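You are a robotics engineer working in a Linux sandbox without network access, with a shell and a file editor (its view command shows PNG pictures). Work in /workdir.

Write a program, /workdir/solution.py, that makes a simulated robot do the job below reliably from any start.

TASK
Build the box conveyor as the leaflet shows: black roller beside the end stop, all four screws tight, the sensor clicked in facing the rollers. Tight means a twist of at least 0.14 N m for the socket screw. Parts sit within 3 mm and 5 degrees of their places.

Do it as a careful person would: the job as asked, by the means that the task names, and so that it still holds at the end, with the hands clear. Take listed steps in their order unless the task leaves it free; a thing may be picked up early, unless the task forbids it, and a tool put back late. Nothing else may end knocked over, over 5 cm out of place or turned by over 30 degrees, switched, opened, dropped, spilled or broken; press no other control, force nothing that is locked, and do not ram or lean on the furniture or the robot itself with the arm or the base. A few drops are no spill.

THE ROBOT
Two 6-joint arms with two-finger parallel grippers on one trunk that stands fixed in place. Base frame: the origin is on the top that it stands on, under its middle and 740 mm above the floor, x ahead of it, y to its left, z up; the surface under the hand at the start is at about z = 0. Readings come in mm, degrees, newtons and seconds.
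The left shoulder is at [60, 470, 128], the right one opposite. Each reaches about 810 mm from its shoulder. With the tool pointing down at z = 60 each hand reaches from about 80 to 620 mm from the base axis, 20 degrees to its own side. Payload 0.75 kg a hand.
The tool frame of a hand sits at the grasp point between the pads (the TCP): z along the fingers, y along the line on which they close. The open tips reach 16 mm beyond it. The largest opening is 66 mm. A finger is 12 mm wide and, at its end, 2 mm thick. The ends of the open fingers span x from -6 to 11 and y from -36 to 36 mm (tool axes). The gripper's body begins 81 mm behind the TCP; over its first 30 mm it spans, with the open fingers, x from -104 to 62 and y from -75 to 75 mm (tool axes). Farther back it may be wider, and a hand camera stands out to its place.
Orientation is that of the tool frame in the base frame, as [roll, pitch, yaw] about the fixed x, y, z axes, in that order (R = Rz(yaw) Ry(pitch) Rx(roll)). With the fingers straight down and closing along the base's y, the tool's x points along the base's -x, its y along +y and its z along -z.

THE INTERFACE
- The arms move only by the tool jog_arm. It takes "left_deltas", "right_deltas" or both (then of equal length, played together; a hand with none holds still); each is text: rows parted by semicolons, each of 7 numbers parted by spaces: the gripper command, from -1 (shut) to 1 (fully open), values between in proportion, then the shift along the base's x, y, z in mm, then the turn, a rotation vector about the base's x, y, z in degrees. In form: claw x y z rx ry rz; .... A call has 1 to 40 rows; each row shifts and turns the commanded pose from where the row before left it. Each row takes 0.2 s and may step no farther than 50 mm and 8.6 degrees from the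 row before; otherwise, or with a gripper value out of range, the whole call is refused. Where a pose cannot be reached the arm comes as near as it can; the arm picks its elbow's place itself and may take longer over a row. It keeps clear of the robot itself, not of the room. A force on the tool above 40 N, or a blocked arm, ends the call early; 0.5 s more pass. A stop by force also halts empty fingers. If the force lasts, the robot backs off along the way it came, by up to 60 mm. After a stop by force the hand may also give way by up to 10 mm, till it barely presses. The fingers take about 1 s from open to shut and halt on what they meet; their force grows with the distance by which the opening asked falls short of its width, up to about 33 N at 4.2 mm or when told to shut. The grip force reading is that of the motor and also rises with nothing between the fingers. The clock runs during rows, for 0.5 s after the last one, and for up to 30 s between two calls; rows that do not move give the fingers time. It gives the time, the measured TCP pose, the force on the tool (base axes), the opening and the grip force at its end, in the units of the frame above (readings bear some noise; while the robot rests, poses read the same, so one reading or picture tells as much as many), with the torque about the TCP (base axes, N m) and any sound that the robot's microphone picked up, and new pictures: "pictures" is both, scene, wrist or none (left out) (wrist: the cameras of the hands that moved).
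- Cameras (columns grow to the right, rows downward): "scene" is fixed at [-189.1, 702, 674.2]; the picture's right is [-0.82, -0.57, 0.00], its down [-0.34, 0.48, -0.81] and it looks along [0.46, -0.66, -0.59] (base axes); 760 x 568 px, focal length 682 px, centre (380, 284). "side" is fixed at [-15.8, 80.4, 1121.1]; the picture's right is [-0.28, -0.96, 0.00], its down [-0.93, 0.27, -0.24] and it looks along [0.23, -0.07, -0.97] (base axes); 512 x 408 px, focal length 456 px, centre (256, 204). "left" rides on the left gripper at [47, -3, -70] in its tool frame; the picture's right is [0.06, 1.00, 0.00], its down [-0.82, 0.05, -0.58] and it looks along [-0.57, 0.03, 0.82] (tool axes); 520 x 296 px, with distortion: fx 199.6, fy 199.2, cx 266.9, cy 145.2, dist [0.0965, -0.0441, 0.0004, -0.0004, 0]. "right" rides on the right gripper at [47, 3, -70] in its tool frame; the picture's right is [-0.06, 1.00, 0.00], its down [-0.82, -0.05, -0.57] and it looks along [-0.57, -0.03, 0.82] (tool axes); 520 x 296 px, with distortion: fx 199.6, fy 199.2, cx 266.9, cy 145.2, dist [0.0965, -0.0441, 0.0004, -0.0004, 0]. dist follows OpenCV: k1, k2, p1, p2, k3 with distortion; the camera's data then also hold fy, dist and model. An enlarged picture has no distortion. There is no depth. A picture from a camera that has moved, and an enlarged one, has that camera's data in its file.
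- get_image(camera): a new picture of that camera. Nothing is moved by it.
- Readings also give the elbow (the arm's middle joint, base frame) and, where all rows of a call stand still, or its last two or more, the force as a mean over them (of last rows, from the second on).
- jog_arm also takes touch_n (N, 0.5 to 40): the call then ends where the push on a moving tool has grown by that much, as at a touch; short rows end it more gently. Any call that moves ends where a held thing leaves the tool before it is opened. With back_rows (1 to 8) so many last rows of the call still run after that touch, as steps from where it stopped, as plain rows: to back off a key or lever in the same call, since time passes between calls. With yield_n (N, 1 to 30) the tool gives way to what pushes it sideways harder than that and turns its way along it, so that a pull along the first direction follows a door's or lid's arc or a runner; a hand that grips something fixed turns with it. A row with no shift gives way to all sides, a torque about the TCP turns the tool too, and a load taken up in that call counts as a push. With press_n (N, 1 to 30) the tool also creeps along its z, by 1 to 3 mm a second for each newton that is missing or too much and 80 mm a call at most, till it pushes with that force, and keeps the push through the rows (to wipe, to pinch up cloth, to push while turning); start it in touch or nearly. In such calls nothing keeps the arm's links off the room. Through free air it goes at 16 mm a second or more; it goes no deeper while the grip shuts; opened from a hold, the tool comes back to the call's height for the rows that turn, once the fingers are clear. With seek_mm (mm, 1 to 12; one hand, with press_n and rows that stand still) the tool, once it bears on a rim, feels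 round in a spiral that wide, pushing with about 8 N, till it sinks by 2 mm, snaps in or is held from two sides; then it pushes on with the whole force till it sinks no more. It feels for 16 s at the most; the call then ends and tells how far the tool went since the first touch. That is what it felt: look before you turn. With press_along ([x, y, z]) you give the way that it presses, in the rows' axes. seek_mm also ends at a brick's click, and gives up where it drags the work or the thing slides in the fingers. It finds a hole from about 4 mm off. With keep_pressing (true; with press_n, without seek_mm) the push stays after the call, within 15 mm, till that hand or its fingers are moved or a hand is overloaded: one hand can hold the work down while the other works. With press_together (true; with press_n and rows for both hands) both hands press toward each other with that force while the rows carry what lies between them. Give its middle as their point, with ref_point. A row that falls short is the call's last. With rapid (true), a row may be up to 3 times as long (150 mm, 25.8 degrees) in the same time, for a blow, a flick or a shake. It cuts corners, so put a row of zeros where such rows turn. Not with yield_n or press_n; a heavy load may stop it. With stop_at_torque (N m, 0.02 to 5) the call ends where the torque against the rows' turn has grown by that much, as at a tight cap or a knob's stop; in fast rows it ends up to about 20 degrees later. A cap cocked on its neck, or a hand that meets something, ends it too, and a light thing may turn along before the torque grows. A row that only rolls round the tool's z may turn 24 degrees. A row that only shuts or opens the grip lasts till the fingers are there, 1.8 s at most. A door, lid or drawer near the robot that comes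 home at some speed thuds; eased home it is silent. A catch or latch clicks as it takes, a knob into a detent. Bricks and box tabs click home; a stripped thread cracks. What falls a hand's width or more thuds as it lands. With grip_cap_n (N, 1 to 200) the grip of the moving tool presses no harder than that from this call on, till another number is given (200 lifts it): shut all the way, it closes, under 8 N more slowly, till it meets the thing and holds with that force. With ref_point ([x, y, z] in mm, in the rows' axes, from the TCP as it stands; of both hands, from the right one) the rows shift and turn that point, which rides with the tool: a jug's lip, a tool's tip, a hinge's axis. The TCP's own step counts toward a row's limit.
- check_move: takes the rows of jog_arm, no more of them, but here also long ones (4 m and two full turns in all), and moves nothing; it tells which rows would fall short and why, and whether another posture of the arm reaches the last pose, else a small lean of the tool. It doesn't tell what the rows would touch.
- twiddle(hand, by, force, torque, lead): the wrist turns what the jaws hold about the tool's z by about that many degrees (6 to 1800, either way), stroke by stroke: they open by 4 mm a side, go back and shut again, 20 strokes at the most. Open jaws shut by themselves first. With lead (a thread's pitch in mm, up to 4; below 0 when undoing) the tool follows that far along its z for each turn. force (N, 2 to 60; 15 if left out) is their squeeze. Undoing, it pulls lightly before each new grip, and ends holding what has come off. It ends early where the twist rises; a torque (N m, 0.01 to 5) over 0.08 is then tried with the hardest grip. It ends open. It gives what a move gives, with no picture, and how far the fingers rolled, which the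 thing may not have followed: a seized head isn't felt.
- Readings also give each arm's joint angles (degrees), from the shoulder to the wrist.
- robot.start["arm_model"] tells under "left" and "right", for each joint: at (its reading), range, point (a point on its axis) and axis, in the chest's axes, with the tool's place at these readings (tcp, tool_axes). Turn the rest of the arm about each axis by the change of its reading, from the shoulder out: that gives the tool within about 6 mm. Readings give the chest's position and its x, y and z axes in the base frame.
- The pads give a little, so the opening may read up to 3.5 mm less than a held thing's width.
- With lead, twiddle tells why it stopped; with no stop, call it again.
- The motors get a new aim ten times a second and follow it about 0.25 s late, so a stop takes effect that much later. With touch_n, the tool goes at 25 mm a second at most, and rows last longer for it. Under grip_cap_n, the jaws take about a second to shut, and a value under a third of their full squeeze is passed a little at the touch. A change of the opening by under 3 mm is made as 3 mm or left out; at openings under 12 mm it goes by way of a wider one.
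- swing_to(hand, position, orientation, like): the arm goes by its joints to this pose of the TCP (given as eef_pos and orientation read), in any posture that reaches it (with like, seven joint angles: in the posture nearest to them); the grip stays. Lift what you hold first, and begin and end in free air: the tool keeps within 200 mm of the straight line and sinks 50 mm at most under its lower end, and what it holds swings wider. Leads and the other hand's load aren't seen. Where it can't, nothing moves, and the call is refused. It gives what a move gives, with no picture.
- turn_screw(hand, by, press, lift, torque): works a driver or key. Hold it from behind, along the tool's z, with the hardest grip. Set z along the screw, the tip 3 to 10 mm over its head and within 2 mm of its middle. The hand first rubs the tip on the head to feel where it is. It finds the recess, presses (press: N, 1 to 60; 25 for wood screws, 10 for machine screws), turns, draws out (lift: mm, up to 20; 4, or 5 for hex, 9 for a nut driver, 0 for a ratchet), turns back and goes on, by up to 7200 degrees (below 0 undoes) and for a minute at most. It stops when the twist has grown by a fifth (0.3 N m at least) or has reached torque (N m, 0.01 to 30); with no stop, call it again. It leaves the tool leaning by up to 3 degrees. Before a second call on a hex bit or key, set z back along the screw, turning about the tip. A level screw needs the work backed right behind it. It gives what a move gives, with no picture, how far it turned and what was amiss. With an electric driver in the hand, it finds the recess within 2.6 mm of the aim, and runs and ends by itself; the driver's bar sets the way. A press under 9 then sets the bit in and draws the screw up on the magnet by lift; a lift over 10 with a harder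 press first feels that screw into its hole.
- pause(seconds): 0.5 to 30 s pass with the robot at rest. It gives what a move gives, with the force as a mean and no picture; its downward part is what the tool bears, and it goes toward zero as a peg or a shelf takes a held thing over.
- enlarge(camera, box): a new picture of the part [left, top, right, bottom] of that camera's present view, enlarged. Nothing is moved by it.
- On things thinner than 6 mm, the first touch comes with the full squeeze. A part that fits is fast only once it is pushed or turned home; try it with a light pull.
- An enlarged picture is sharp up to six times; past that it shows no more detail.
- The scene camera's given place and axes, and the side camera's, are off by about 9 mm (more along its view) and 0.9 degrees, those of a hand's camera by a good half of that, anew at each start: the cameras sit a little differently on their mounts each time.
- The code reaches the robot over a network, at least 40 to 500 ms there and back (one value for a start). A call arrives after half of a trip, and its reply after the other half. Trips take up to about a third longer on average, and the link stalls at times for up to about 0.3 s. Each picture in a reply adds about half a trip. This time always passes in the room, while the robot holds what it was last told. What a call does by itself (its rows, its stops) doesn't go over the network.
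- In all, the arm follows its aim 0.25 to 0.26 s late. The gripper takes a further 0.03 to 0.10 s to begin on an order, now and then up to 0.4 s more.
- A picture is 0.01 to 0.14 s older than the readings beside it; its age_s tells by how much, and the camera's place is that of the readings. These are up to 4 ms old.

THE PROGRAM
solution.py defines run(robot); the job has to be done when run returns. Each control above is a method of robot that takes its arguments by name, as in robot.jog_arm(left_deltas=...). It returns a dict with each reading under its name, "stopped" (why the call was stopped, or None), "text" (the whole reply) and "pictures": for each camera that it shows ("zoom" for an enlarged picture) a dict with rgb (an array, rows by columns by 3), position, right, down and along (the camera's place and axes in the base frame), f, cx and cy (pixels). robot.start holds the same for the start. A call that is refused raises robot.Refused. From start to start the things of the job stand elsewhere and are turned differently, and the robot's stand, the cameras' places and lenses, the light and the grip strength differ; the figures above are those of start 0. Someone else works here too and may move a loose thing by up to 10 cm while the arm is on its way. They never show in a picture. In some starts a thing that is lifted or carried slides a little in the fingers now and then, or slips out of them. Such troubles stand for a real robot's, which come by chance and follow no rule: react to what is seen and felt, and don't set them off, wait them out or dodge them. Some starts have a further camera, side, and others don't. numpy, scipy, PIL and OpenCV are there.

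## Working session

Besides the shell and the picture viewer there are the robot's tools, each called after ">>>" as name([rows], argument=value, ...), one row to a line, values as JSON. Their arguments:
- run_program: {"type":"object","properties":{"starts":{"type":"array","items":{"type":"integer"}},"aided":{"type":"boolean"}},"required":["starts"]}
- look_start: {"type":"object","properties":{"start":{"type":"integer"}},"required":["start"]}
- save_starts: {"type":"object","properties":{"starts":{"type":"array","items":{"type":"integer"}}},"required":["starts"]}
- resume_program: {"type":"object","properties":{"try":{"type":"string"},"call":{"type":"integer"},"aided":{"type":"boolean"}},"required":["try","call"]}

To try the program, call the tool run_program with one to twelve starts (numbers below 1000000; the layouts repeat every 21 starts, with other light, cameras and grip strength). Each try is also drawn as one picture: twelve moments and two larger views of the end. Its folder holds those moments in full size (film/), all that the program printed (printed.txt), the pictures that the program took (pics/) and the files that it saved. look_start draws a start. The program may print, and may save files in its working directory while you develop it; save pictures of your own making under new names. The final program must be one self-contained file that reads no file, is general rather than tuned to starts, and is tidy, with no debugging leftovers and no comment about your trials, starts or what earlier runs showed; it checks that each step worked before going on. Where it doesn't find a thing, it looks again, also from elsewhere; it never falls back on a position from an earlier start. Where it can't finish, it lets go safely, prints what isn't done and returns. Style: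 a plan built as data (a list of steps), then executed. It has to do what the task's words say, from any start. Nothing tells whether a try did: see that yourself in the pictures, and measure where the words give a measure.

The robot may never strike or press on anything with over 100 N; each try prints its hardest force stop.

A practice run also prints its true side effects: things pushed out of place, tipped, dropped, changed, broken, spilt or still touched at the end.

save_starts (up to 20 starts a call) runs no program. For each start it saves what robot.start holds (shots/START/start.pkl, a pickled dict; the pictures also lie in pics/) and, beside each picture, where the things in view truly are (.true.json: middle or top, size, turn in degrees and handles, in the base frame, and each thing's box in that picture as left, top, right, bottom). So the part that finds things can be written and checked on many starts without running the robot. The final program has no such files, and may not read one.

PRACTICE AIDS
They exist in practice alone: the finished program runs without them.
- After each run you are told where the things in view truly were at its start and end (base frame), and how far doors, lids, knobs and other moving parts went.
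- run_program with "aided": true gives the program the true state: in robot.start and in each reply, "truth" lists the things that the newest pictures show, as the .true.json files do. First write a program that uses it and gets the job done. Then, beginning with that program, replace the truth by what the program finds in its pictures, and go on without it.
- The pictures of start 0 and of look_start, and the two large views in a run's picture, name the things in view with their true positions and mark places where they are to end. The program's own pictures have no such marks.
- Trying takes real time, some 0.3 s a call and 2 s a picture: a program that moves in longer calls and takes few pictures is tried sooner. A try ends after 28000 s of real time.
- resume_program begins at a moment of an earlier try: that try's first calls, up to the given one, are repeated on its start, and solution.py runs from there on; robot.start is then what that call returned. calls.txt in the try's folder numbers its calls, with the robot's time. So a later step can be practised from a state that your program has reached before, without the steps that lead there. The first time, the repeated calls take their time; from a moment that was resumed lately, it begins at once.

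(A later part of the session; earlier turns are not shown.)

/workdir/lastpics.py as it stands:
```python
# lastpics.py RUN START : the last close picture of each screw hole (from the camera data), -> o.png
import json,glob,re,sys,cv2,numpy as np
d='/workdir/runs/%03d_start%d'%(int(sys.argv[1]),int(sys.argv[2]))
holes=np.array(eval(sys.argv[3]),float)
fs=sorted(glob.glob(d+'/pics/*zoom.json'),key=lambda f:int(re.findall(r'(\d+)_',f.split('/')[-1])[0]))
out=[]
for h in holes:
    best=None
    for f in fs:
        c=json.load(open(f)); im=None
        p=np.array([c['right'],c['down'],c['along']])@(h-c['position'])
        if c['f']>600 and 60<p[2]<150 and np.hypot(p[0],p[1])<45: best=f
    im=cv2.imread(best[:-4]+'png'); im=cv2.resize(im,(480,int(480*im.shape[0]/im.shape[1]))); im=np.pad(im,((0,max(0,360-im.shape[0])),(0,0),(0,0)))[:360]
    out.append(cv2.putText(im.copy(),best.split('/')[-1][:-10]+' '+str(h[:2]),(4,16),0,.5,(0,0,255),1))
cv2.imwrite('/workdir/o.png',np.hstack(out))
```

>>> run_program(starts=[161,162,165,166,167,157,168,177])

```text
start 161: the program ran to its end; ended at 1662 s after 1395 calls; force stops 0; side effects: none; picture: runs/058_start161/film.png
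truly, at the start (base frame, mm): steel roller middle [231.0, 452.0, 14.0], turned -63.0 degrees; steel roller middle [261.0, 291.0, 22.0], turned -79.0 degrees; steel roller middle [270.0, 244.0, 22.0], turned -79.0 degrees; steel roller middle [279.0, 196.0, 22.0], turned -79.0 degrees; steel roller middle [471.0, 375.0, 22.0], turned -96.0 degrees; steel roller middle [466.0, 327.0, 22.0], turned -96.0 degrees; brake roller middle [461.0, 279.0, 22.0], turned -96.0 degrees; guide rail middle [453.0, -33.0, 19.0], turned -81.0 degrees; guide rail middle [518.0, -76.0, 19.0], turned -87.0 degrees; end stop middle [427.0, -285.0, 16.0], turned -147.0 degrees; socket screw middle [293.0, -241.0, 18.0], turned -87.0 degrees; socket screw middle [330.0, -265.0, 11.0], turned -31.0 degrees; box sensor middle [416.0, -385.0, 11.0], turned 42.0 degrees; roller rest middle [266.0, 267.0, 14.0], turned -79.0 degrees; roller rest middle [466.0, 327.0, 14.0], turned -96.0 degrees; rail rest middle [488.0, -78.0, 6.0], turned -87.0 degrees
truly, at the end (base frame, mm): steel roller middle [302.0, -65.0, 40.0], turned 90.0 degrees; steel roller middle [304.0, 35.0, 40.0], turned -90.0 degrees; steel roller middle [304.0, 85.0, 40.0], turned -90.0 degrees; steel roller middle [302.0, -115.0, 40.0], turned 90.0 degrees; steel roller middle [304.0, -15.0, 40.0], turned -90.0 degrees; steel roller middle [303.0, 135.0, 40.0], turned 90.0 degrees; brake roller middle [303.0, -165.0, 40.0], turned -90.0 degrees; guide rail middle [234.0, -15.0, 57.0], turned -90.0 degrees; guide rail middle [372.0, -15.0, 57.0], turned -90.0 degrees; end stop middle [303.0, -205.0, 56.0], turned -90.0 degrees; socket screw middle [372.0, -140.0, 58.0], turned -172.0 degrees; socket screw middle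 [234.0, 110.0, 58.0], turned -129.0 degrees; socket screw middle [234.0, -140.0, 58.0], turned 134.0 degrees; socket screw middle [372.0, 110.0, 58.0], turned -20.0 degrees; box sensor middle [399.0, -40.0, 66.0], turned -90.0 degrees; hex driver middle [301.0, -397.0, 65.0], turned -87.0 degrees
seat steel roller 2: the steel roller is not where it was
seat the end stop: the right arm was stopped: stopped in row 5 (right hand): the held thing left the tool; the commanded pose is now the measured one
The conveyor is built.

start 162: the program ran to its end; ended at 2056 s after 1296 calls; force stops 0; side effects: none; picture: runs/058_start162/film.png
truly, at the start (base frame, mm): steel roller middle [217.0, 466.0, 14.0], turned 106.0 degrees; steel roller middle [234.0, 332.0, 22.0], turned -90.0 degrees; steel roller middle [234.0, 284.0, 22.0], turned -90.0 degrees; steel roller middle [232.0, 204.0, 19.0], turned 49.0 degrees; steel roller middle [415.0, 423.0, 17.0], turned 67.0 degrees; steel roller middle [442.0, 331.0, 22.0], turned -83.0 degrees; brake roller middle [448.0, 284.0, 22.0], turned -83.0 degrees; guide rail middle [443.0, -19.0, 19.0], turned -86.0 degrees; guide rail middle [512.0, -117.0, 19.0], turned -83.0 degrees; end stop middle [371.0, -294.0, 16.0], turned -6.0 degrees; socket screw middle [163.0, -276.0, 18.0], turned -70.0 degrees; socket screw middle [176.0, -311.0, 18.0], turned -70.0 degrees; socket screw middle [189.0, -347.0, 18.0], turned -70.0 degrees; box sensor middle [448.0, -463.0, 11.0], turned 80.0 degrees; hex driver middle [217.0, -420.0, 65.0], turned -69.0 degrees; screw holder middle [190.0, -349.0, 21.0], turned -70.0 degrees
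truly, at the end (base frame, mm): steel roller middle [304.0, 85.0, 40.0], turned 90.0 degrees; steel roller middle [303.0, -15.0, 40.0], turned -90.0 degrees; steel roller middle [304.0, 35.0, 40.0], turned 90.0 degrees; steel roller middle [304.0, -65.0, 40.0], turned 90.0 degrees; steel roller middle [303.0, -115.0, 40.0], turned -90.0 degrees; steel roller middle [303.0, 135.0, 40.0], turned -90.0 degrees; brake roller middle [304.0, -165.0, 40.0], turned -90.0 degrees; guide rail middle [372.0, -15.0, 57.0], turned -90.0 degrees; guide rail middle [234.0, -15.0, 57.0], turned -90.0 degrees; end stop middle [303.0, -205.0, 56.0], turned -90.0 degrees; socket screw middle [372.0, 110.0, 58.0], turned -34.0 degrees; socket screw middle [372.0, -140.0, 58.0], turned 138.0 degrees; socket screw middle [234.0, -140.0, 58.0], turned 138.0 degrees; socket screw middle [234.0, 110.0, 58.0], turned -157.0 degrees; box sensor middle [399.0, -40.0, 66.0], turned -90.0 degrees; roller rest middle [442.0, 332.0, 14.0], turned -83.0 degrees
seat steel roller 1: the steel roller is not where it was
The conveyor is built.

start 165: the program ran to its end; ended at 1507 s after 1323 calls; force stops 0; side effects: none; picture: runs/058_start165/film.png
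truly, at the start (base frame, mm): steel roller middle [260.0, 418.0, 14.0], turned -125.0 degrees; steel roller middle [256.0, 259.0, 22.0], turned -89.0 degrees; steel roller middle [256.0, 211.0, 22.0], turned -89.0 degrees; steel roller middle [257.0, 163.0, 22.0], turned -89.0 degrees; steel roller middle [543.0, 299.0, 22.0], turned -114.0 degrees; steel roller middle [523.0, 255.0, 22.0], turned -114.0 degrees; brake roller middle [474.0, 142.0, 14.0], turned -129.0 degrees; guide rail middle [466.0, -70.0, 19.0], turned -90.0 degrees; guide rail middle [526.0, -70.0, 19.0], turned -90.0 degrees; end stop middle [456.0, -293.0, 16.0], turned -76.0 degrees; socket screw middle [211.0, -313.0, 5.0], turned -40.0 degrees; socket screw middle [286.0, -417.0, 18.0], turned -84.0 degrees; socket screw middle [212.0, -531.0, 5.0], turned 61.0 degrees; socket screw middle [294.0, -493.0, 18.0], turned -84.0 degrees; box sensor middle [537.0, -408.0, 11.0], turned -46.0 degrees; roller rest middle [256.0, 235.0, 14.0], turned -89.0 degrees
truly, at the end (base frame, mm): steel roller middle [303.0, -165.0, 40.0], turned 90.0 degrees; steel roller middle [303.0, 85.0, 40.0], turned -90.0 degrees; steel roller middle [303.0, 35.0, 40.0], turned -90.0 degrees; steel roller middle [303.0, -15.0, 40.0], turned -90.0 degrees; steel roller middle [303.0, -65.0, 40.0], turned -90.0 degrees; steel roller middle [303.0, -115.0, 40.0], turned -90.0 degrees; brake roller middle [304.0, -215.0, 40.0], turned -90.0 degrees; guide rail middle [372.0, -65.0, 57.0], turned -90.0 degrees; guide rail middle [234.0, -65.0, 57.0], turned -90.0 degrees; end stop middle [303.0, -255.0, 56.0], turned -90.0 degrees; socket screw middle [234.0, -190.0, 58.0], turned 27.0 degrees; socket screw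 middle [372.0, -190.0, 58.0], turned -167.0 degrees; socket screw middle [234.0, 60.0, 58.0], turned -41.0 degrees; socket screw middle [372.0, 60.0, 58.0], turned 50.0 degrees; box sensor middle [399.0, -90.0, 66.0], turned -90.0 degrees; hex driver middle [298.0, -535.0, 65.0], turned -84.0 degrees
The conveyor is built.

start 166: the program ran to its end; ended at 1715 s after 1290 calls; force stops 1, the hardest at 40 N; side effects: none; picture: runs/058_start166/film.png
truly, at the start (base frame, mm): steel roller middle [245.0, 513.0, 18.0], turned -44.0 degrees; steel roller middle [253.0, 430.0, 22.0], turned -90.0 degrees; steel roller middle [254.0, 382.0, 22.0], turned -90.0 degrees; steel roller middle [291.0, 229.0, 18.0], turned -163.0 degrees; steel roller middle [432.0, 423.0, 22.0], turned -78.0 degrees; steel roller middle [443.0, 376.0, 22.0], turned -78.0 degrees; brake roller middle [453.0, 329.0, 22.0], turned -78.0 degrees; guide rail middle [462.0, 74.0, 19.0], turned -90.0 degrees; guide rail middle [522.0, 74.0, 19.0], turned -90.0 degrees; end stop middle [304.0, -247.0, 16.0], turned -97.0 degrees; socket screw middle [264.0, -181.0, 5.0], turned -172.0 degrees; socket screw middle [137.0, -213.0, 18.0], turned -65.0 degrees; socket screw middle [153.0, -248.0, 18.0], turned -65.0 degrees; socket screw middle [170.0, -282.0, 18.0], turned -65.0 degrees; box sensor middle [395.0, -383.0, 11.0], turned 173.0 degrees; rail rest middle [492.0, 74.0, 6.0], turned -90.0 degrees
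truly, at the end (base frame, mm): steel roller middle [304.0, 185.0, 40.0], turned -90.0 degrees; steel roller middle [304.0, 35.0, 40.0], turned -90.0 degrees; steel roller middle [302.0, 85.0, 40.0], turned -90.0 degrees; steel roller middle [302.0, -65.0, 40.0], turned 90.0 degrees; steel roller middle [303.0, -15.0, 40.0], turned -90.0 degrees; steel roller middle [304.0, 135.0, 40.0], turned 90.0 degrees; brake roller middle [302.0, -115.0, 40.0], turned -90.0 degrees; guide rail middle [372.0, 35.0, 57.0], turned -90.0 degrees; guide rail middle [234.0, 35.0, 57.0], turned -90.0 degrees; end stop middle [303.0, -155.0, 56.0], turned -90.0 degrees; socket screw middle [234.0, 160.0, 58.0], turned -59.0 degrees; socket screw middle [372.0, -90.0, 58.0], turned 145.0 degrees; socket screw middle [234.0, -90.0, 58.0], turned 59.0 degrees; box sensor middle [399.0, 10.0, 66.0], turned -90.0 degrees; roller rest middle [443.0, 376.0, 14.0], turned -78.0 degrees; roller rest middle [253.0, 406.0, 14.0], turned -90.0 degrees
click in the sensor: the left arm was stopped: stopped in row 3 (left hand): the force on the tool passed its limit at 40 N (the readings are from after the stop); the commanded pose is now the measured one
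The conveyor is built.

start 167: the program ran to its end; ended at 1715 s after 1261 calls; force stops 1, the hardest at 40 N; side effects: none; picture: runs/058_start167/film.png
truly, at the start (base frame, mm): steel roller middle [404.0, 521.0, 14.0], turned -109.0 degrees; steel roller middle [280.0, 377.0, 22.0], turned -104.0 degrees; steel roller middle [269.0, 330.0, 22.0], turned -104.0 degrees; steel roller middle [257.0, 283.0, 22.0], turned -104.0 degrees; steel roller middle [489.0, 384.0, 14.0], turned 81.0 degrees; steel roller middle [470.0, 288.0, 22.0], turned -91.0 degrees; brake roller middle [469.0, 240.0, 22.0], turned -91.0 degrees; guide rail middle [430.0, 26.0, 19.0], turned -87.0 degrees; guide rail middle [490.0, 29.0, 19.0], turned -87.0 degrees; end stop middle [430.0, -269.0, 16.0], turned 33.0 degrees; socket screw middle [327.0, -231.0, 5.0], turned 98.0 degrees; socket screw middle [134.0, -325.0, 5.0], turned -109.0 degrees; socket screw middle [186.0, -306.0, 18.0], turned -87.0 degrees; socket screw middle [188.0, -344.0, 18.0], turned -87.0 degrees; box sensor middle [321.0, -359.0, 11.0], turned 54.0 degrees; roller rest middle [470.0, 289.0, 14.0], turned -91.0 degrees
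truly, at the end (base frame, mm): steel roller middle [303.0, -65.0, 40.0], turned -90.0 degrees; steel roller middle [302.0, 85.0, 40.0], turned -90.0 degrees; steel roller middle [303.0, 135.0, 40.0], turned -90.0 degrees; steel roller middle [303.0, -15.0, 40.0], turned -90.0 degrees; steel roller middle [303.0, 185.0, 40.0], turned -90.0 degrees; steel roller middle [303.0, 35.0, 40.0], turned -90.0 degrees; brake roller middle [303.0, -115.0, 40.0], turned -90.0 degrees; guide rail middle [372.0, 35.0, 57.0], turned -90.0 degrees; guide rail middle [234.0, 35.0, 57.0], turned -90.0 degrees; end stop middle [303.0, -155.0, 56.0], turned -90.0 degrees; socket screw middle [234.0, 160.0, 58.0], turned -170.0 degrees; socket screw middle [372.0, 160.0, 58.0], turned 144.0 degrees; socket screw middle [372.0, -90.0, 58.0], turned 71.0 degrees; socket screw middle [234.0, -90.0, 58.0], turned 109.0 degrees; box sensor middle [399.0, 10.0, 66.0], turned -90.0 degrees; roller rest middle [470.0, 289.0, 14.0], turned -91.0 degrees
click in the sensor: the left arm was stopped: stopped in row 4 (left hand): the force on the tool passed its limit at 40 N (the readings are from after the stop); the commanded pose is now the measured one
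The conveyor is built.

start 157: the program ran to its end; ended at 1588 s after 1247 calls; force stops 1, the hardest at 40 N; side effects: none; picture: runs/058_start157/film.png
truly, at the start (base frame, mm): steel roller middle [351.0, 502.0, 14.0], turned 119.0 degrees; steel roller middle [280.0, 384.0, 22.0], turned -90.0 degrees; steel roller middle [280.0, 336.0, 22.0], turned -90.0 degrees; steel roller middle [210.0, 237.0, 14.0], turned 108.0 degrees; steel roller middle [487.0, 415.0, 22.0], turned -83.0 degrees; steel roller middle [492.0, 368.0, 22.0], turned -83.0 degrees; brake roller middle [462.0, 240.0, 14.0], turned 77.0 degrees; guide rail middle [455.0, 21.0, 19.0], turned -87.0 degrees; guide rail middle [515.0, 25.0, 19.0], turned -87.0 degrees; end stop middle [455.0, -240.0, 16.0], turned 12.0 degrees; socket screw middle [136.0, -238.0, 18.0], turned -64.0 degrees; socket screw middle [284.0, -177.0, 5.0], turned -141.0 degrees; socket screw middle [169.0, -306.0, 18.0], turned -64.0 degrees; socket screw middle [186.0, -340.0, 18.0], turned -64.0 degrees; box sensor middle [355.0, -444.0, 11.0], turned -95.0 degrees; roller rest middle [280.0, 360.0, 14.0], turned -90.0 degrees
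truly, at the end (base frame, mm): steel roller middle [303.0, 85.0, 40.0], turned -90.0 degrees; steel roller middle [303.0, 185.0, 40.0], turned 90.0 degrees; steel roller middle [303.0, 135.0, 40.0], turned 90.0 degrees; steel roller middle [303.0, -65.0, 40.0], turned 90.0 degrees; steel roller middle [303.0, 35.0, 40.0], turned -90.0 degrees; steel roller middle [303.0, -15.0, 40.0], turned -90.0 degrees; brake roller middle [302.0, -115.0, 40.0], turned 90.0 degrees; guide rail middle [234.0, 35.0, 57.0], turned -90.0 degrees; guide rail middle [372.0, 35.0, 57.0], turned -90.0 degrees; end stop middle [303.0, -155.0, 56.0], turned -90.0 degrees; socket screw middle [372.0, -90.0, 58.0], turned -177.0 degrees; socket screw middle [234.0, 160.0, 58.0], turned -133.0 degrees; socket screw middle [234.0, -90.0, 58.0], turned 31.0 degrees; socket screw middle [372.0, 160.0, 58.0], turned 26.0 degrees; box sensor middle [399.0, 10.0, 66.0], turned -90.0 degrees; roller rest middle [492.0, 368.0, 14.0], turned -83.0 degrees
seat the black roller: the left arm was stopped: stopped in row 6 (left hand): the held thing left the tool; the commanded pose is now the measured one
seat the end stop: the end stop is not where it was
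click in the sensor: the left arm was stopped: stopped in row 4 (left hand): the force on the tool passed its limit at 40 N (the readings are from after the stop); the commanded pose is now the measured one
The conveyor is built.

start 168: the program ran to its end; ended at 1832 s after 1317 calls; force stops 0; side effects: none; picture: runs/058_start168/film.png
truly, at the start (base frame, mm): steel roller middle [296.0, 390.0, 14.0], turned 140.0 degrees; steel roller middle [126.0, 277.0, 22.0], turned -57.0 degrees; steel roller middle [152.0, 236.0, 22.0], turned -57.0 degrees; steel roller middle [178.0, 196.0, 22.0], turned -57.0 degrees; steel roller middle [430.0, 322.0, 18.0], turned -44.0 degrees; steel roller middle [426.0, 233.0, 22.0], turned -91.0 degrees; brake roller middle [426.0, 185.0, 22.0], turned -91.0 degrees; guide rail middle [253.0, -51.0, 13.0], turned -86.0 degrees; guide rail middle [423.0, -235.0, 17.0], turned 97.0 degrees; end stop middle [352.0, -367.0, 16.0], turned -165.0 degrees; socket screw middle [107.0, -245.0, 5.0], turned -143.0 degrees; socket screw middle [242.0, -274.0, 5.0], turned -145.0 degrees; socket screw middle [258.0, -453.0, 18.0], turned -94.0 degrees; socket screw middle [255.0, -491.0, 18.0], turned -94.0 degrees; box sensor middle [395.0, -466.0, 11.0], turned -73.0 degrees; rail rest middle [414.0, -91.0, 6.0], turned -93.0 degrees
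truly, at the end (base frame, mm): steel roller middle [254.0, -115.0, 40.0], turned -90.0 degrees; steel roller middle [253.0, -15.0, 40.0], turned 90.0 degrees; steel roller middle [253.0, 85.0, 40.0], turned -90.0 degrees; steel roller middle [253.0, 35.0, 40.0], turned 90.0 degrees; steel roller middle [254.0, -165.0, 40.0], turned -90.0 degrees; steel roller middle [253.0, -65.0, 40.0], turned -90.0 degrees; brake roller middle [252.0, -215.0, 40.0], turned 90.0 degrees; guide rail middle [322.0, -65.0, 57.0], turned -90.0 degrees; guide rail middle [184.0, -65.0, 57.0], turned -90.0 degrees; end stop middle [253.0, -255.0, 56.0], turned -90.0 degrees; socket screw middle [184.0, -190.0, 58.0], turned 148.0 degrees; socket screw middle [184.0, 60.0, 58.0], turned -104.0 degrees; socket screw middle [322.0, -190.0, 58.0], turned 15.0 degrees; socket screw middle [322.0, 60.0, 58.0], turned -9.0 degrees; box sensor middle [349.0, -90.0, 66.0], turned -90.0 degrees; hex driver middle [252.0, -533.0, 65.0], turned -94.0 degrees
The conveyor is built.

start 177: the program ran to its end; ended at 1529 s after 1409 calls; force stops 0; side effects: none; picture: runs/058_start177/film.png
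truly, at the start (base frame, mm): steel roller middle [309.0, 492.0, 14.0], turned -109.0 degrees; steel roller middle [274.0, 327.0, 22.0], turned -104.0 degrees; steel roller middle [263.0, 280.0, 22.0], turned -104.0 degrees; steel roller middle [252.0, 234.0, 22.0], turned -104.0 degrees; steel roller middle [518.0, 342.0, 22.0], turned -120.0 degrees; steel roller middle [494.0, 300.0, 22.0], turned -120.0 degrees; brake roller middle [471.0, 258.0, 22.0], turned -120.0 degrees; guide rail middle [331.0, 9.0, 16.0], turned 86.0 degrees; guide rail middle [498.0, -58.0, 19.0], turned 101.0 degrees; end stop middle [427.0, -295.0, 16.0], turned -137.0 degrees; socket screw middle [273.0, -328.0, 18.0], turned -91.0 degrees; socket screw middle [151.0, -152.0, 5.0], turned -94.0 degrees; socket screw middle [271.0, -403.0, 18.0], turned -91.0 degrees; socket screw middle [214.0, -376.0, 5.0], turned 52.0 degrees; box sensor middle [573.0, -335.0, 11.0], turned 110.0 degrees; roller rest middle [269.0, 304.0, 14.0], turned -104.0 degrees
truly, at the end (base frame, mm): steel roller middle [304.0, -65.0, 40.0], turned -90.0 degrees; steel roller middle [302.0, -15.0, 40.0], turned -90.0 degrees; steel roller middle [304.0, 85.0, 40.0], turned -90.0 degrees; steel roller middle [303.0, 35.0, 40.0], turned -90.0 degrees; steel roller middle [302.0, -115.0, 40.0], turned -90.0 degrees; steel roller middle [304.0, 135.0, 40.0], turned -90.0 degrees; brake roller middle [303.0, -165.0, 40.0], turned 90.0 degrees; guide rail middle [372.0, -15.0, 57.0], turned -90.0 degrees; guide rail middle [234.0, -15.0, 57.0], turned 90.0 degrees; end stop middle [303.0, -205.0, 56.0], turned -90.0 degrees; socket screw middle [372.0, -140.0, 58.0], turned 121.0 degrees; socket screw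 middle [234.0, -140.0, 58.0], turned -84.0 degrees; socket screw middle [372.0, 110.0, 58.0], turned 11.0 degrees; socket screw middle [234.0, 110.0, 58.0], turned -102.0 degrees; box sensor middle [399.0, -40.0, 66.0], turned -90.0 degrees; hex driver middle [270.0, -484.0, 65.0], turned -91.0 degrees
seat steel roller 2: the steel roller is not where it was
The conveyor is built.
```

```bash
cd /workdir && md5sum solution.py && wc -l solution.py && python3 lastpics.py 58 166 "[(372,160,68)]"; ls
```

```text
a529ce65f9df42b1b9874105b004c1ec  solution.py
2256 solution.py
__pycache__
an32.npz
an32.py
an33.py
an34.py
an35.py
an36.py
an37.py
an38.npz
an38.py
an39.py
an40.py
bl.py
body.py
bund.pkl
bund.py
cal2.pkl
cal23.pkl
cal44.pkl
cal8.pkl
cand.pkl
ch.py
ch2.py
cmp.py
cq.py
dev.py
dry.py
e1.py
e10.py
e11.py
e12.py
e13.py
e2.py
e3.py
e4.py
e5.py
e6.py
e7.py
e8.py
e9.py
ed.py
ex_body.py
exp1.py
exp2.py
exp3.py
exp4.py
f0.pkl
f16.pkl
f3.pkl
fin.sh
fing.py
fits.pkl
follow.pkl
fp.pkl
fpics.py
fr1.py
fv.py
head.py
ih
ih.sh
ih2.py
ih3.py
ihe.py
ihs.pkl
kk.py
lastpics.py
ld.py
lg.py
lg2.py
lm.py
mk.sh
mon.sh
mont.py
nt.sh
o.png
o1.png
o1.txt
o2.txt
off.py
old
p1.py
p10.py
p11.py
p16.prof
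p2.py
p3.py
p4.prof
p4.txt
p5.py
p6.py
p7.py
p8.py
p9.py
pf.py
pics
plot.py
pv.py
q10.py
q11.py
q12.py
q13.py
q14.py
q20.py
q6.py
q7.py
q8.py
q9.py
rec.py
rf
rp.py
rq.py
runs
shots
solution.py
solution_057.py
src
src_bak_0025
src_bak_026
src_bak_029
src_bak_030
src_bak_031
src_bak_037
src_bak_041
src_bak_049
src_bak_052
src_bak_054
src_bak_057
src_bak_058
st.py
start0
su.py
sv.py
sy.py
t.py
t1.py
t10.py
t11.py
t12.py
t13.py
t14.py
t15.py
t16.py
t17.py
t2.py
t3.py
t4.py
t5.py
t6.py
t7.py
t8.py
t9.py
tail.py
top.log
tp.py
tq.py
tr.py
tw.pkl
tx.py
v
v1.py
w0.pkl
w10.pkl
w12.pkl
w13.pkl
w3.pkl
w4.pkl
w5.pkl
w9.pkl
x19.py
x20.py
x21.py
x22.py
x23.py
x24.py
x_drop.py
xlib.py
```

View /workdir/o.png

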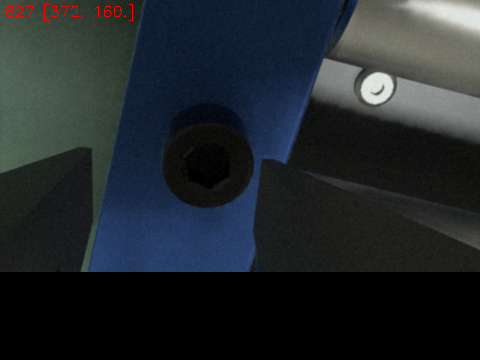

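```bash
cd /workdir && cat lastpics.py; ls -la o.png; ls runs | tail -5; ls runs/*058* | head -30
```

```text
# lastpics.py RUN START : the last close picture of each screw hole (from the camera data), -> o.png
import json,glob,re,sys,cv2,numpy as np
d='/workdir/runs/%03d_start%d'%(int(sys.argv[1]),int(sys.argv[2]))
holes=np.array(eval(sys.argv[3]),float)
fs=sorted(glob.glob(d+'/pics/*zoom.json'),key=lambda f:int(re.findall(r'(\d+)_',f.split('/')[-1])[0]))
out=[]
for h in holes:
    best=None
    for f in fs:
        c=json.load(open(f)); im=None
        p=np.array([c['right'],c['down'],c['along']])@(h-c['position'])
        if c['f']>600 and 60<p[2]<150 and np.hypot(p[0],p[1])<45: best=f
    im=cv2.imread(best[:-4]+'png'); im=cv2.resize(im,(480,int(480*im.shape[0]/im.shape[1]))); im=np.pad(im,((0,max(0,360-im.shape[0])),(0,0),(0,0)))[:360]
    out.append(cv2.putText(im.copy(),best.split('/')[-1][:-10]+' '+str(h[:2]),(4,16),0,.5,(0,0,255),1))
cv2.imwrite('/workdir/o.png',np.hstack(out))
-rw-r--r-- 1 agent agent 171810 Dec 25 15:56 o.png
058_start165
058_start166
058_start167
058_start168
058_start177
runs/058_start157:
calls.txt
film
film.png
pics
printed.txt
solution.py

runs/058_start161:
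calls.txt
film
film.png
pics
printed.txt
solution.py

runs/058_start162:
calls.txt
film
film.png
pics
printed.txt
solution.py

runs/058_start165:
calls.txt
film
film.png
pics
printed.txt
```

>>> run_program(starts=[169,171,172,173,175,176,179,185], aided=false)

```text
start 169: the program ran to its end; ended at 1639 s after 1333 calls; force stops 0; side effects: none; picture: runs/059_start169/film.png
truly, at the start (base frame, mm): steel roller middle [323.0, 443.0, 17.0], turned 148.0 degrees; steel roller middle [280.0, 334.0, 22.0], turned -90.0 degrees; steel roller middle [280.0, 286.0, 22.0], turned -90.0 degrees; steel roller middle [285.0, 193.0, 20.0], turned 155.0 degrees; steel roller middle [475.0, 322.0, 22.0], turned -87.0 degrees; steel roller middle [478.0, 274.0, 22.0], turned -87.0 degrees; brake roller middle [481.0, 226.0, 22.0], turned -87.0 degrees; guide rail middle [442.0, -11.0, 19.0], turned -82.0 degrees; guide rail middle [501.0, -3.0, 19.0], turned -82.0 degrees; end stop middle [492.0, -327.0, 16.0], turned -88.0 degrees; socket screw middle [128.0, -182.0, 18.0], turned -57.0 degrees; socket screw middle [149.0, -214.0, 18.0], turned -57.0 degrees; socket screw middle [170.0, -246.0, 18.0], turned -57.0 degrees; socket screw middle [258.0, -409.0, 5.0], turned -92.0 degrees; box sensor middle [346.0, -405.0, 11.0], turned 22.0 degrees; roller rest middle [280.0, 310.0, 14.0], turned -90.0 degrees
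truly, at the end (base frame, mm): steel roller middle [304.0, -65.0, 40.0], turned 90.0 degrees; steel roller middle [303.0, 135.0, 40.0], turned 90.0 degrees; steel roller middle [303.0, 85.0, 40.0], turned -90.0 degrees; steel roller middle [303.0, -115.0, 40.0], turned -90.0 degrees; steel roller middle [302.0, -15.0, 40.0], turned -90.0 degrees; steel roller middle [304.0, 35.0, 40.0], turned 90.0 degrees; brake roller middle [303.0, -165.0, 40.0], turned 90.0 degrees; guide rail middle [372.0, -15.0, 57.0], turned -90.0 degrees; guide rail middle [234.0, -15.0, 57.0], turned -90.0 degrees; end stop middle [303.0, -205.0, 56.0], turned 90.0 degrees; socket screw middle [234.0, -140.0, 58.0], turned -60.0 degrees; socket screw middle [372.0, 110.0, 58.0], turned 123.0 degrees; socket screw middle [372.0, -140.0, 58.0], turned 118.0 degrees; socket screw middle [234.0, 110.0, 58.0], turned -161.0 degrees; box sensor middle [399.0, -40.0, 66.0], turned -90.0 degrees; roller rest middle [478.0, 274.0, 14.0], turned -87.0 degrees
The conveyor is built.

start 171: the program ran to its end; ended at 1598 s after 1204 calls; force stops 0; side effects: none; picture: runs/059_start171/film.png
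truly, at the start (base frame, mm): steel roller middle [334.0, 479.0, 14.0], turned -100.0 degrees; steel roller middle [203.0, 305.0, 22.0], turned -86.0 degrees; steel roller middle [206.0, 258.0, 22.0], turned -86.0 degrees; steel roller middle [210.0, 210.0, 22.0], turned -86.0 degrees; steel roller middle [530.0, 378.0, 18.0], turned -65.0 degrees; steel roller middle [510.0, 298.0, 22.0], turned -101.0 degrees; brake roller middle [470.0, 188.0, 14.0], turned -91.0 degrees; guide rail middle [432.0, -15.0, 15.0], turned 99.0 degrees; guide rail middle [526.0, -20.0, 19.0], turned -90.0 degrees; end stop middle [504.0, -275.0, 16.0], turned -83.0 degrees; socket screw middle [425.0, -259.0, 5.0], turned 20.0 degrees; socket screw middle [368.0, -248.0, 5.0], turned 12.0 degrees; socket screw middle [235.0, -339.0, 18.0], turned -92.0 degrees; socket screw middle [234.0, -377.0, 18.0], turned -92.0 degrees; box sensor middle [375.0, -309.0, 11.0], turned 70.0 degrees; roller rest middle [205.0, 282.0, 14.0], turned -86.0 degrees
truly, at the end (base frame, mm): steel roller middle [304.0, -15.0, 40.0], turned -90.0 degrees; steel roller middle [304.0, 35.0, 40.0], turned 90.0 degrees; steel roller middle [304.0, 85.0, 40.0], turned 90.0 degrees; steel roller middle [304.0, 135.0, 40.0], turned 90.0 degrees; steel roller middle [302.0, -115.0, 40.0], turned -90.0 degrees; steel roller middle [303.0, -65.0, 40.0], turned -90.0 degrees; brake roller middle [304.0, -165.0, 40.0], turned -90.0 degrees; guide rail middle [234.0, -15.0, 57.0], turned 90.0 degrees; guide rail middle [372.0, -15.0, 57.0], turned -90.0 degrees; end stop middle [303.0, -205.0, 56.0], turned -90.0 degrees; socket screw middle [372.0, 110.0, 58.0], turned 10.0 degrees; socket screw middle [234.0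, 110.0, 58.0], turned -172.0 degrees; socket screw middle [372.0, -140.0, 58.0], turned -38.0 degrees; socket screw middle [234.0, -140.0, 58.0], turned -55.0 degrees; box sensor middle [399.0, -40.0, 66.0], turned -90.0 degrees; hex driver middle [232.0, -419.0, 65.0], turned -92.0 degrees
The conveyor is built.

start 172: the program ran to its end; ended at 1749 s after 1239 calls; force stops 0; side effects: none; picture: runs/059_start172/film.png
truly, at the start (base frame, mm): steel roller middle [241.0, 489.0, 14.0], turned 166.0 degrees; steel roller middle [276.0, 327.0, 22.0], turned -87.0 degrees; steel roller middle [278.0, 279.0, 22.0], turned -87.0 degrees; steel roller middle [280.0, 231.0, 22.0], turned -87.0 degrees; steel roller middle [479.0, 348.0, 22.0], turned -73.0 degrees; steel roller middle [493.0, 302.0, 22.0], turned -73.0 degrees; brake roller middle [507.0, 257.0, 22.0], turned -73.0 degrees; guide rail middle [451.0, -6.0, 19.0], turned -101.0 degrees; guide rail middle [504.0, -8.0, 19.0], turned -102.0 degrees; end stop middle [408.0, -284.0, 16.0], turned 3.0 degrees; socket screw middle [303.0, -247.0, 5.0], turned 133.0 degrees; socket screw middle [365.0, -303.0, 10.0], turned -52.0 degrees; socket screw middle [316.0, -378.0, 18.0], turned -99.0 degrees; box sensor middle [473.0, -339.0, 11.0], turned -131.0 degrees; roller rest middle [277.0, 303.0, 14.0], turned -87.0 degrees; rail rest middle [480.0, -12.0, 6.0], turned -101.0 degrees
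truly, at the end (base frame, mm): steel roller middle [303.0, -115.0, 40.0], turned -90.0 degrees; steel roller middle [302.0, -65.0, 40.0], turned -90.0 degrees; steel roller middle [302.0, 35.0, 40.0], turned -90.0 degrees; steel roller middle [302.0, -15.0, 40.0], turned -90.0 degrees; steel roller middle [304.0, 85.0, 40.0], turned -90.0 degrees; steel roller middle [303.0, 135.0, 40.0], turned -90.0 degrees; brake roller middle [304.0, -165.0, 40.0], turned 90.0 degrees; guide rail middle [372.0, -15.0, 57.0], turned -90.0 degrees; guide rail middle [234.0, -15.0, 57.0], turned -90.0 degrees; end stop middle [303.0, -205.0, 56.0], turned -90.0 degrees; socket screw middle [234.0, -140.0, 58.0], turned -165.0 degrees; socket screw middle [234.0, 110.0, 58.0], turned -93.0 degrees; socket screw middle [372.0, -140.0, 58.0], turned -133.0 degrees; socket screw middle [372.0, 110.0, 58.0], turned 27.0 degrees; box sensor middle [399.0, -40.0, 66.0], turned -90.0 degrees; hex driver middle [304.0, -458.0, 65.0], turned -99.0 degrees
seat steel roller 4: the left arm was stopped: stopped in row 6 (left hand): the held thing left the tool; the commanded pose is now the measured one
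seat the end stop: the end stop is not where it was
The conveyor is built.

start 173: the program ran to its end; ended at 1570 s after 1389 calls; force stops 0; side effects: none; picture: runs/059_start173/film.png
truly, at the start (base frame, mm): steel roller middle [367.0, 495.0, 14.0], turned 81.0 degrees; steel roller middle [253.0, 324.0, 22.0], turned -93.0 degrees; steel roller middle [250.0, 277.0, 22.0], turned -93.0 degrees; steel roller middle [248.0, 229.0, 22.0], turned -93.0 degrees; steel roller middle [430.0, 294.0, 22.0], turned -102.0 degrees; steel roller middle [420.0, 247.0, 22.0], turned -102.0 degrees; brake roller middle [410.0, 200.0, 22.0], turned -102.0 degrees; guide rail middle [458.0, -49.0, 19.0], turned -88.0 degrees; guide rail middle [518.0, -46.0, 19.0], turned -88.0 degrees; end stop middle [294.0, -313.0, 16.0], turned -87.0 degrees; socket screw middle [168.0, -176.0, 18.0], turned -86.0 degrees; socket screw middle [171.0, -213.0, 18.0], turned -86.0 degrees; socket screw middle [282.0, -408.0, 5.0], turned 151.0 degrees; socket screw middle [276.0, -505.0, 5.0], turned 2.0 degrees; box sensor middle [382.0, -375.0, 11.0], turned 96.0 degrees; roller rest middle [420.0, 247.0, 14.0], turned -102.0 degrees
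truly, at the end (base frame, mm): steel roller middle [303.0, -65.0, 40.0], turned -90.0 degrees; steel roller middle [302.0, 85.0, 40.0], turned 90.0 degrees; steel roller middle [304.0, 35.0, 40.0], turned -90.0 degrees; steel roller middle [302.0, -115.0, 40.0], turned -90.0 degrees; steel roller middle [303.0, 135.0, 40.0], turned -90.0 degrees; steel roller middle [302.0, -15.0, 40.0], turned -90.0 degrees; brake roller middle [302.0, -165.0, 40.0], turned 90.0 degrees; guide rail middle [372.0, -15.0, 57.0], turned -90.0 degrees; guide rail middle [234.0, -15.0, 57.0], turned -90.0 degrees; end stop middle [303.0, -205.0, 56.0], turned 90.0 degrees; socket screw middle [372.0, -140.0, 58.0], turned -169.0 degrees; socket screw middle [234.0, -140.0, 58.0], turned -66.0 degrees; socket screw middle [234.0, 110.0, 58.0], turned -125.0 degrees; box sensor middle [399.0, -40.0, 66.0], turned -90.0 degrees; roller rest middle [420.0, 247.0, 14.0], turned -102.0 degrees; hex driver middle [180.0, -331.0, 65.0], turned -86.0 degrees
set the sensor: the sensor is not where it was
The conveyor is built.

start 175: the program ran to its end; ended at 1779 s after 1253 calls; force stops 0; side effects: none; picture: runs/059_start175/film.png
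truly, at the start (base frame, mm): steel roller middle [356.0, 462.0, 14.0], turned 16.0 degrees; steel roller middle [225.0, 355.0, 22.0], turned -106.0 degrees; steel roller middle [211.0, 309.0, 22.0], turned -106.0 degrees; steel roller middle [198.0, 263.0, 22.0], turned -106.0 degrees; steel roller middle [417.0, 341.0, 22.0], turned -91.0 degrees; steel roller middle [416.0, 293.0, 22.0], turned -91.0 degrees; brake roller middle [429.0, 225.0, 20.0], turned 60.0 degrees; guide rail middle [181.0, 31.0, 7.0], turned 79.0 degrees; guide rail middle [521.0, -32.0, 19.0], turned -90.0 degrees; end stop middle [405.0, -281.0, 16.0], turned -129.0 degrees; socket screw middle [170.0, -229.0, 18.0], turned -81.0 degrees; socket screw middle [176.0, -266.0, 18.0], turned -81.0 degrees; socket screw middle [182.0, -304.0, 18.0], turned -81.0 degrees; socket screw middle [323.0, -483.0, 5.0], turned 60.0 degrees; box sensor middle [400.0, -359.0, 11.0], turned 122.0 degrees; rail rest middle [491.0, -32.0, 6.0], turned -90.0 degrees
truly, at the end (base frame, mm): steel roller middle [302.0, -115.0, 40.0], turned -90.0 degrees; steel roller middle [303.0, 135.0, 40.0], turned 90.0 degrees; steel roller middle [303.0, 85.0, 40.0], turned 90.0 degrees; steel roller middle [302.0, -65.0, 40.0], turned 90.0 degrees; steel roller middle [302.0, -15.0, 40.0], turned -90.0 degrees; steel roller middle [303.0, 35.0, 40.0], turned -90.0 degrees; brake roller middle [302.0, -165.0, 40.0], turned -90.0 degrees; guide rail middle [372.0, -15.0, 57.0], turned -90.0 degrees; guide rail middle [234.0, -15.0, 57.0], turned -90.0 degrees; end stop middle [303.0, -205.0, 56.0], turned 90.0 degrees; socket screw middle [372.0, -140.0, 58.0], turned -148.0 degrees; socket screw middle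 [372.0, 110.0, 58.0], turned 149.0 degrees; socket screw middle [234.0, -140.0, 58.0], turned -21.0 degrees; socket screw middle [234.0, 110.0, 58.0], turned -129.0 degrees; box sensor middle [399.0, -40.0, 66.0], turned -90.0 degrees; roller rest middle [416.0, 293.0, 14.0], turned -91.0 degrees
The conveyor is built.

start 176: the program ran to its end; ended at 1630 s after 1342 calls; force stops 0; side effects: none; picture: runs/059_start176/film.png
truly, at the start (base frame, mm): steel roller middle [299.0, 509.0, 14.0], turned -70.0 degrees; steel roller middle [267.0, 362.0, 22.0], turned -112.0 degrees; steel roller middle [249.0, 318.0, 22.0], turned -112.0 degrees; steel roller middle [231.0, 273.0, 22.0], turned -112.0 degrees; steel roller middle [466.0, 417.0, 18.0], turned -129.0 degrees; steel roller middle [509.0, 339.0, 22.0], turned -73.0 degrees; brake roller middle [523.0, 293.0, 22.0], turned -73.0 degrees; guide rail middle [435.0, 64.0, 19.0], turned -91.0 degrees; guide rail middle [495.0, 62.0, 19.0], turned -91.0 degrees; end stop middle [414.0, -254.0, 16.0], turned -70.0 degrees; socket screw middle [211.0, -222.0, 18.0], turned -95.0 degrees; socket screw middle [207.0, -260.0, 18.0], turned -95.0 degrees; socket screw middle [258.0, -458.0, 5.0], turned 140.0 degrees; socket screw middle [200.0, -336.0, 18.0], turned -95.0 degrees; box sensor middle [492.0, -324.0, 11.0], turned -74.0 degrees; roller rest middle [258.0, 340.0, 14.0], turned -112.0 degrees
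truly, at the end (base frame, mm): steel roller middle [302.0, -15.0, 40.0], turned -90.0 degrees; steel roller middle [303.0, 135.0, 40.0], turned 90.0 degrees; steel roller middle [304.0, 185.0, 40.0], turned -90.0 degrees; steel roller middle [302.0, -65.0, 40.0], turned -90.0 degrees; steel roller middle [304.0, 35.0, 40.0], turned 90.0 degrees; steel roller middle [303.0, 85.0, 40.0], turned 90.0 degrees; brake roller middle [302.0, -115.0, 40.0], turned -90.0 degrees; guide rail middle [372.0, 35.0, 57.0], turned -90.0 degrees; guide rail middle [234.0, 35.0, 57.0], turned -90.0 degrees; end stop middle [303.0, -155.0, 56.0], turned -90.0 degrees; socket screw middle [372.0, -90.0, 58.0], turned -66.0 degrees; socket screw middle [372.0, 160.0, 58.0], turned -16.0 degrees; socket screw middle [234.0, 160.0, 58.0], turned -165.0 degrees; socket screw middle [234.0, -90.0, 58.0], turned -150.0 degrees; box sensor middle [399.0, 10.0, 66.0], turned -90.0 degrees; roller rest middle [509.0, 338.0, 14.0], turned -73.0 degrees
The conveyor is built.

start 179: the program ran to its end; ended at 1583 s after 1371 calls; force stops 0; side effects: none; picture: runs/059_start179/film.png
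truly, at the start (base frame, mm): steel roller middle [284.0, 403.0, 18.0], turned -30.0 degrees; steel roller middle [242.0, 306.0, 22.0], turned -89.0 degrees; steel roller middle [243.0, 258.0, 22.0], turned -89.0 degrees; steel roller middle [248.0, 167.0, 18.0], turned -179.0 degrees; steel roller middle [470.0, 319.0, 18.0], turned 151.0 degrees; steel roller middle [445.0, 231.0, 22.0], turned -88.0 degrees; brake roller middle [447.0, 183.0, 22.0], turned -88.0 degrees; guide rail middle [384.0, -92.0, 14.0], turned 80.0 degrees; guide rail middle [479.0, -78.0, 19.0], turned -93.0 degrees; end stop middle [428.0, -319.0, 16.0], turned 68.0 degrees; socket screw middle [264.0, -429.0, 18.0], turned -102.0 degrees; socket screw middle [89.0, -318.0, 5.0], turned 150.0 degrees; socket screw middle [197.0, -560.0, 5.0], turned -88.0 degrees; box sensor middle [341.0, -313.0, 11.0], turned -95.0 degrees; roller rest middle [445.0, 231.0, 14.0], turned -88.0 degrees; rail rest middle [449.0, -77.0, 6.0], turned -93.0 degrees
truly, at the end (base frame, mm): steel roller middle [253.0, -115.0, 40.0], turned -90.0 degrees; steel roller middle [254.0, 35.0, 40.0], turned -90.0 degrees; steel roller middle [254.0, 85.0, 40.0], turned -90.0 degrees; steel roller middle [252.0, -165.0, 40.0], turned -90.0 degrees; steel roller middle [253.0, -65.0, 40.0], turned -90.0 degrees; steel roller middle [253.0, -15.0, 40.0], turned -90.0 degrees; brake roller middle [253.0, -215.0, 40.0], turned 90.0 degrees; guide rail middle [184.0, -65.0, 57.0], turned 90.0 degrees; guide rail middle [322.0, -65.0, 57.0], turned 90.0 degrees; end stop middle [253.0, -255.0, 56.0], turned 90.0 degrees; socket screw middle [184.0, -190.0, 58.0], turned -13.0 degrees; socket screw middle [322.0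, -190.0, 58.0], turned 81.0 degrees; socket screw middle [322.0, 60.0, 58.0], turned -132.0 degrees; socket screw middle [184.0, 60.0, 58.0], turned -73.0 degrees; box sensor middle [349.0, -90.0, 66.0], turned -90.0 degrees; hex driver middle [275.0, -544.0, 65.0], turned -101.0 degrees
The conveyor is built.

start 185: the program ran to its end; ended at 1464 s after 1283 calls; force stops 0; side effects: none; picture: runs/059_start185/film.png
truly, at the start (base frame, mm): steel roller middle [342.0, 487.0, 14.0], turned 45.0 degrees; steel roller middle [280.0, 334.0, 22.0], turned -90.0 degrees; steel roller middle [280.0, 286.0, 22.0], turned -90.0 degrees; steel roller middle [280.0, 238.0, 22.0], turned -90.0 degrees; steel roller middle [507.0, 365.0, 22.0], turned -117.0 degrees; steel roller middle [485.0, 323.0, 22.0], turned -117.0 degrees; brake roller middle [463.0, 280.0, 22.0], turned -117.0 degrees; guide rail middle [187.0, 33.0, 7.0], turned 96.0 degrees; guide rail middle [497.0, -25.0, 19.0], turned -92.0 degrees; end stop middle [409.0, -228.0, 16.0], turned -28.0 degrees; socket screw middle [172.0, -268.0, 18.0], turned -70.0 degrees; socket screw middle [185.0, -304.0, 18.0], turned -70.0 degrees; socket screw middle [198.0, -340.0, 18.0], turned -70.0 degrees; socket screw middle [197.0, -510.0, 5.0], turned 103.0 degrees; box sensor middle [499.0, -324.0, 11.0], turned 27.0 degrees; roller rest middle [280.0, 310.0, 14.0], turned -90.0 degrees
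truly, at the end (base frame, mm): steel roller middle [302.0, -115.0, 40.0], turned 90.0 degrees; steel roller middle [304.0, 135.0, 40.0], turned 90.0 degrees; steel roller middle [303.0, 85.0, 40.0], turned 90.0 degrees; steel roller middle [303.0, -15.0, 40.0], turned -90.0 degrees; steel roller middle [302.0, -65.0, 40.0], turned -90.0 degrees; steel roller middle [303.0, 35.0, 40.0], turned -90.0 degrees; brake roller middle [303.0, -165.0, 40.0], turned -90.0 degrees; guide rail middle [372.0, -15.0, 57.0], turned 90.0 degrees; guide rail middle [234.0, -15.0, 57.0], turned -90.0 degrees; end stop middle [303.0, -205.0, 56.0], turned 90.0 degrees; socket screw middle [234.0, -140.0, 58.0], turned 152.0 degrees; socket screw middle [372.0, -140.0, 58.0], turned -168.0 degrees; socket screw middle [372.0, 110.0, 58.0], turned 26.0 degrees; socket screw middle [234.0, 110.0, 58.0], turned -79.0 degrees; box sensor middle [399.0, -40.0, 66.0], turned -90.0 degrees; roller rest middle [485.0, 323.0, 14.0], turned -117.0 degrees
set the sensor: the sensor is not where it was
set the sensor: the sensor is not where it was
The conveyor is built.
```

```bash
cd /workdir && python3 lastpics.py 59 173 "[(372,110,68),(372,-140,68)]"; md5sum solution.py runs/059_start173/solution.py; python3 -m py_compile solution.py && echo ok; grep -n -i "torque" solution.py | head -30
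```

```text
a529ce65f9df42b1b9874105b004c1ec  solution.py
a529ce65f9df42b1b9874105b004c1ec  runs/059_start173/solution.py
ok
399:        torque = self.points[:, [1, 2, 0]] * pull[:, [2, 0, 1]] - self.points[:, [2, 0, 1]] * pull[:, [1, 2, 0]]
401:        return self.offsets - now[:, None], np.hstack([pull, torque * RAD, self.swells * scale[:, None]])
1067:        torques = self.links.levers(*self.links.chain(q))[1] * force / 2
1068:        self.command([q + self.drive.lead(q, np.sign(torques) * (np.abs(torques) > 0.1)) + torques / STIFFNESS], 4.0)
1074:        return -self.reading[:3, 2] @ reply[self.side + "_wrist_torque"]
```

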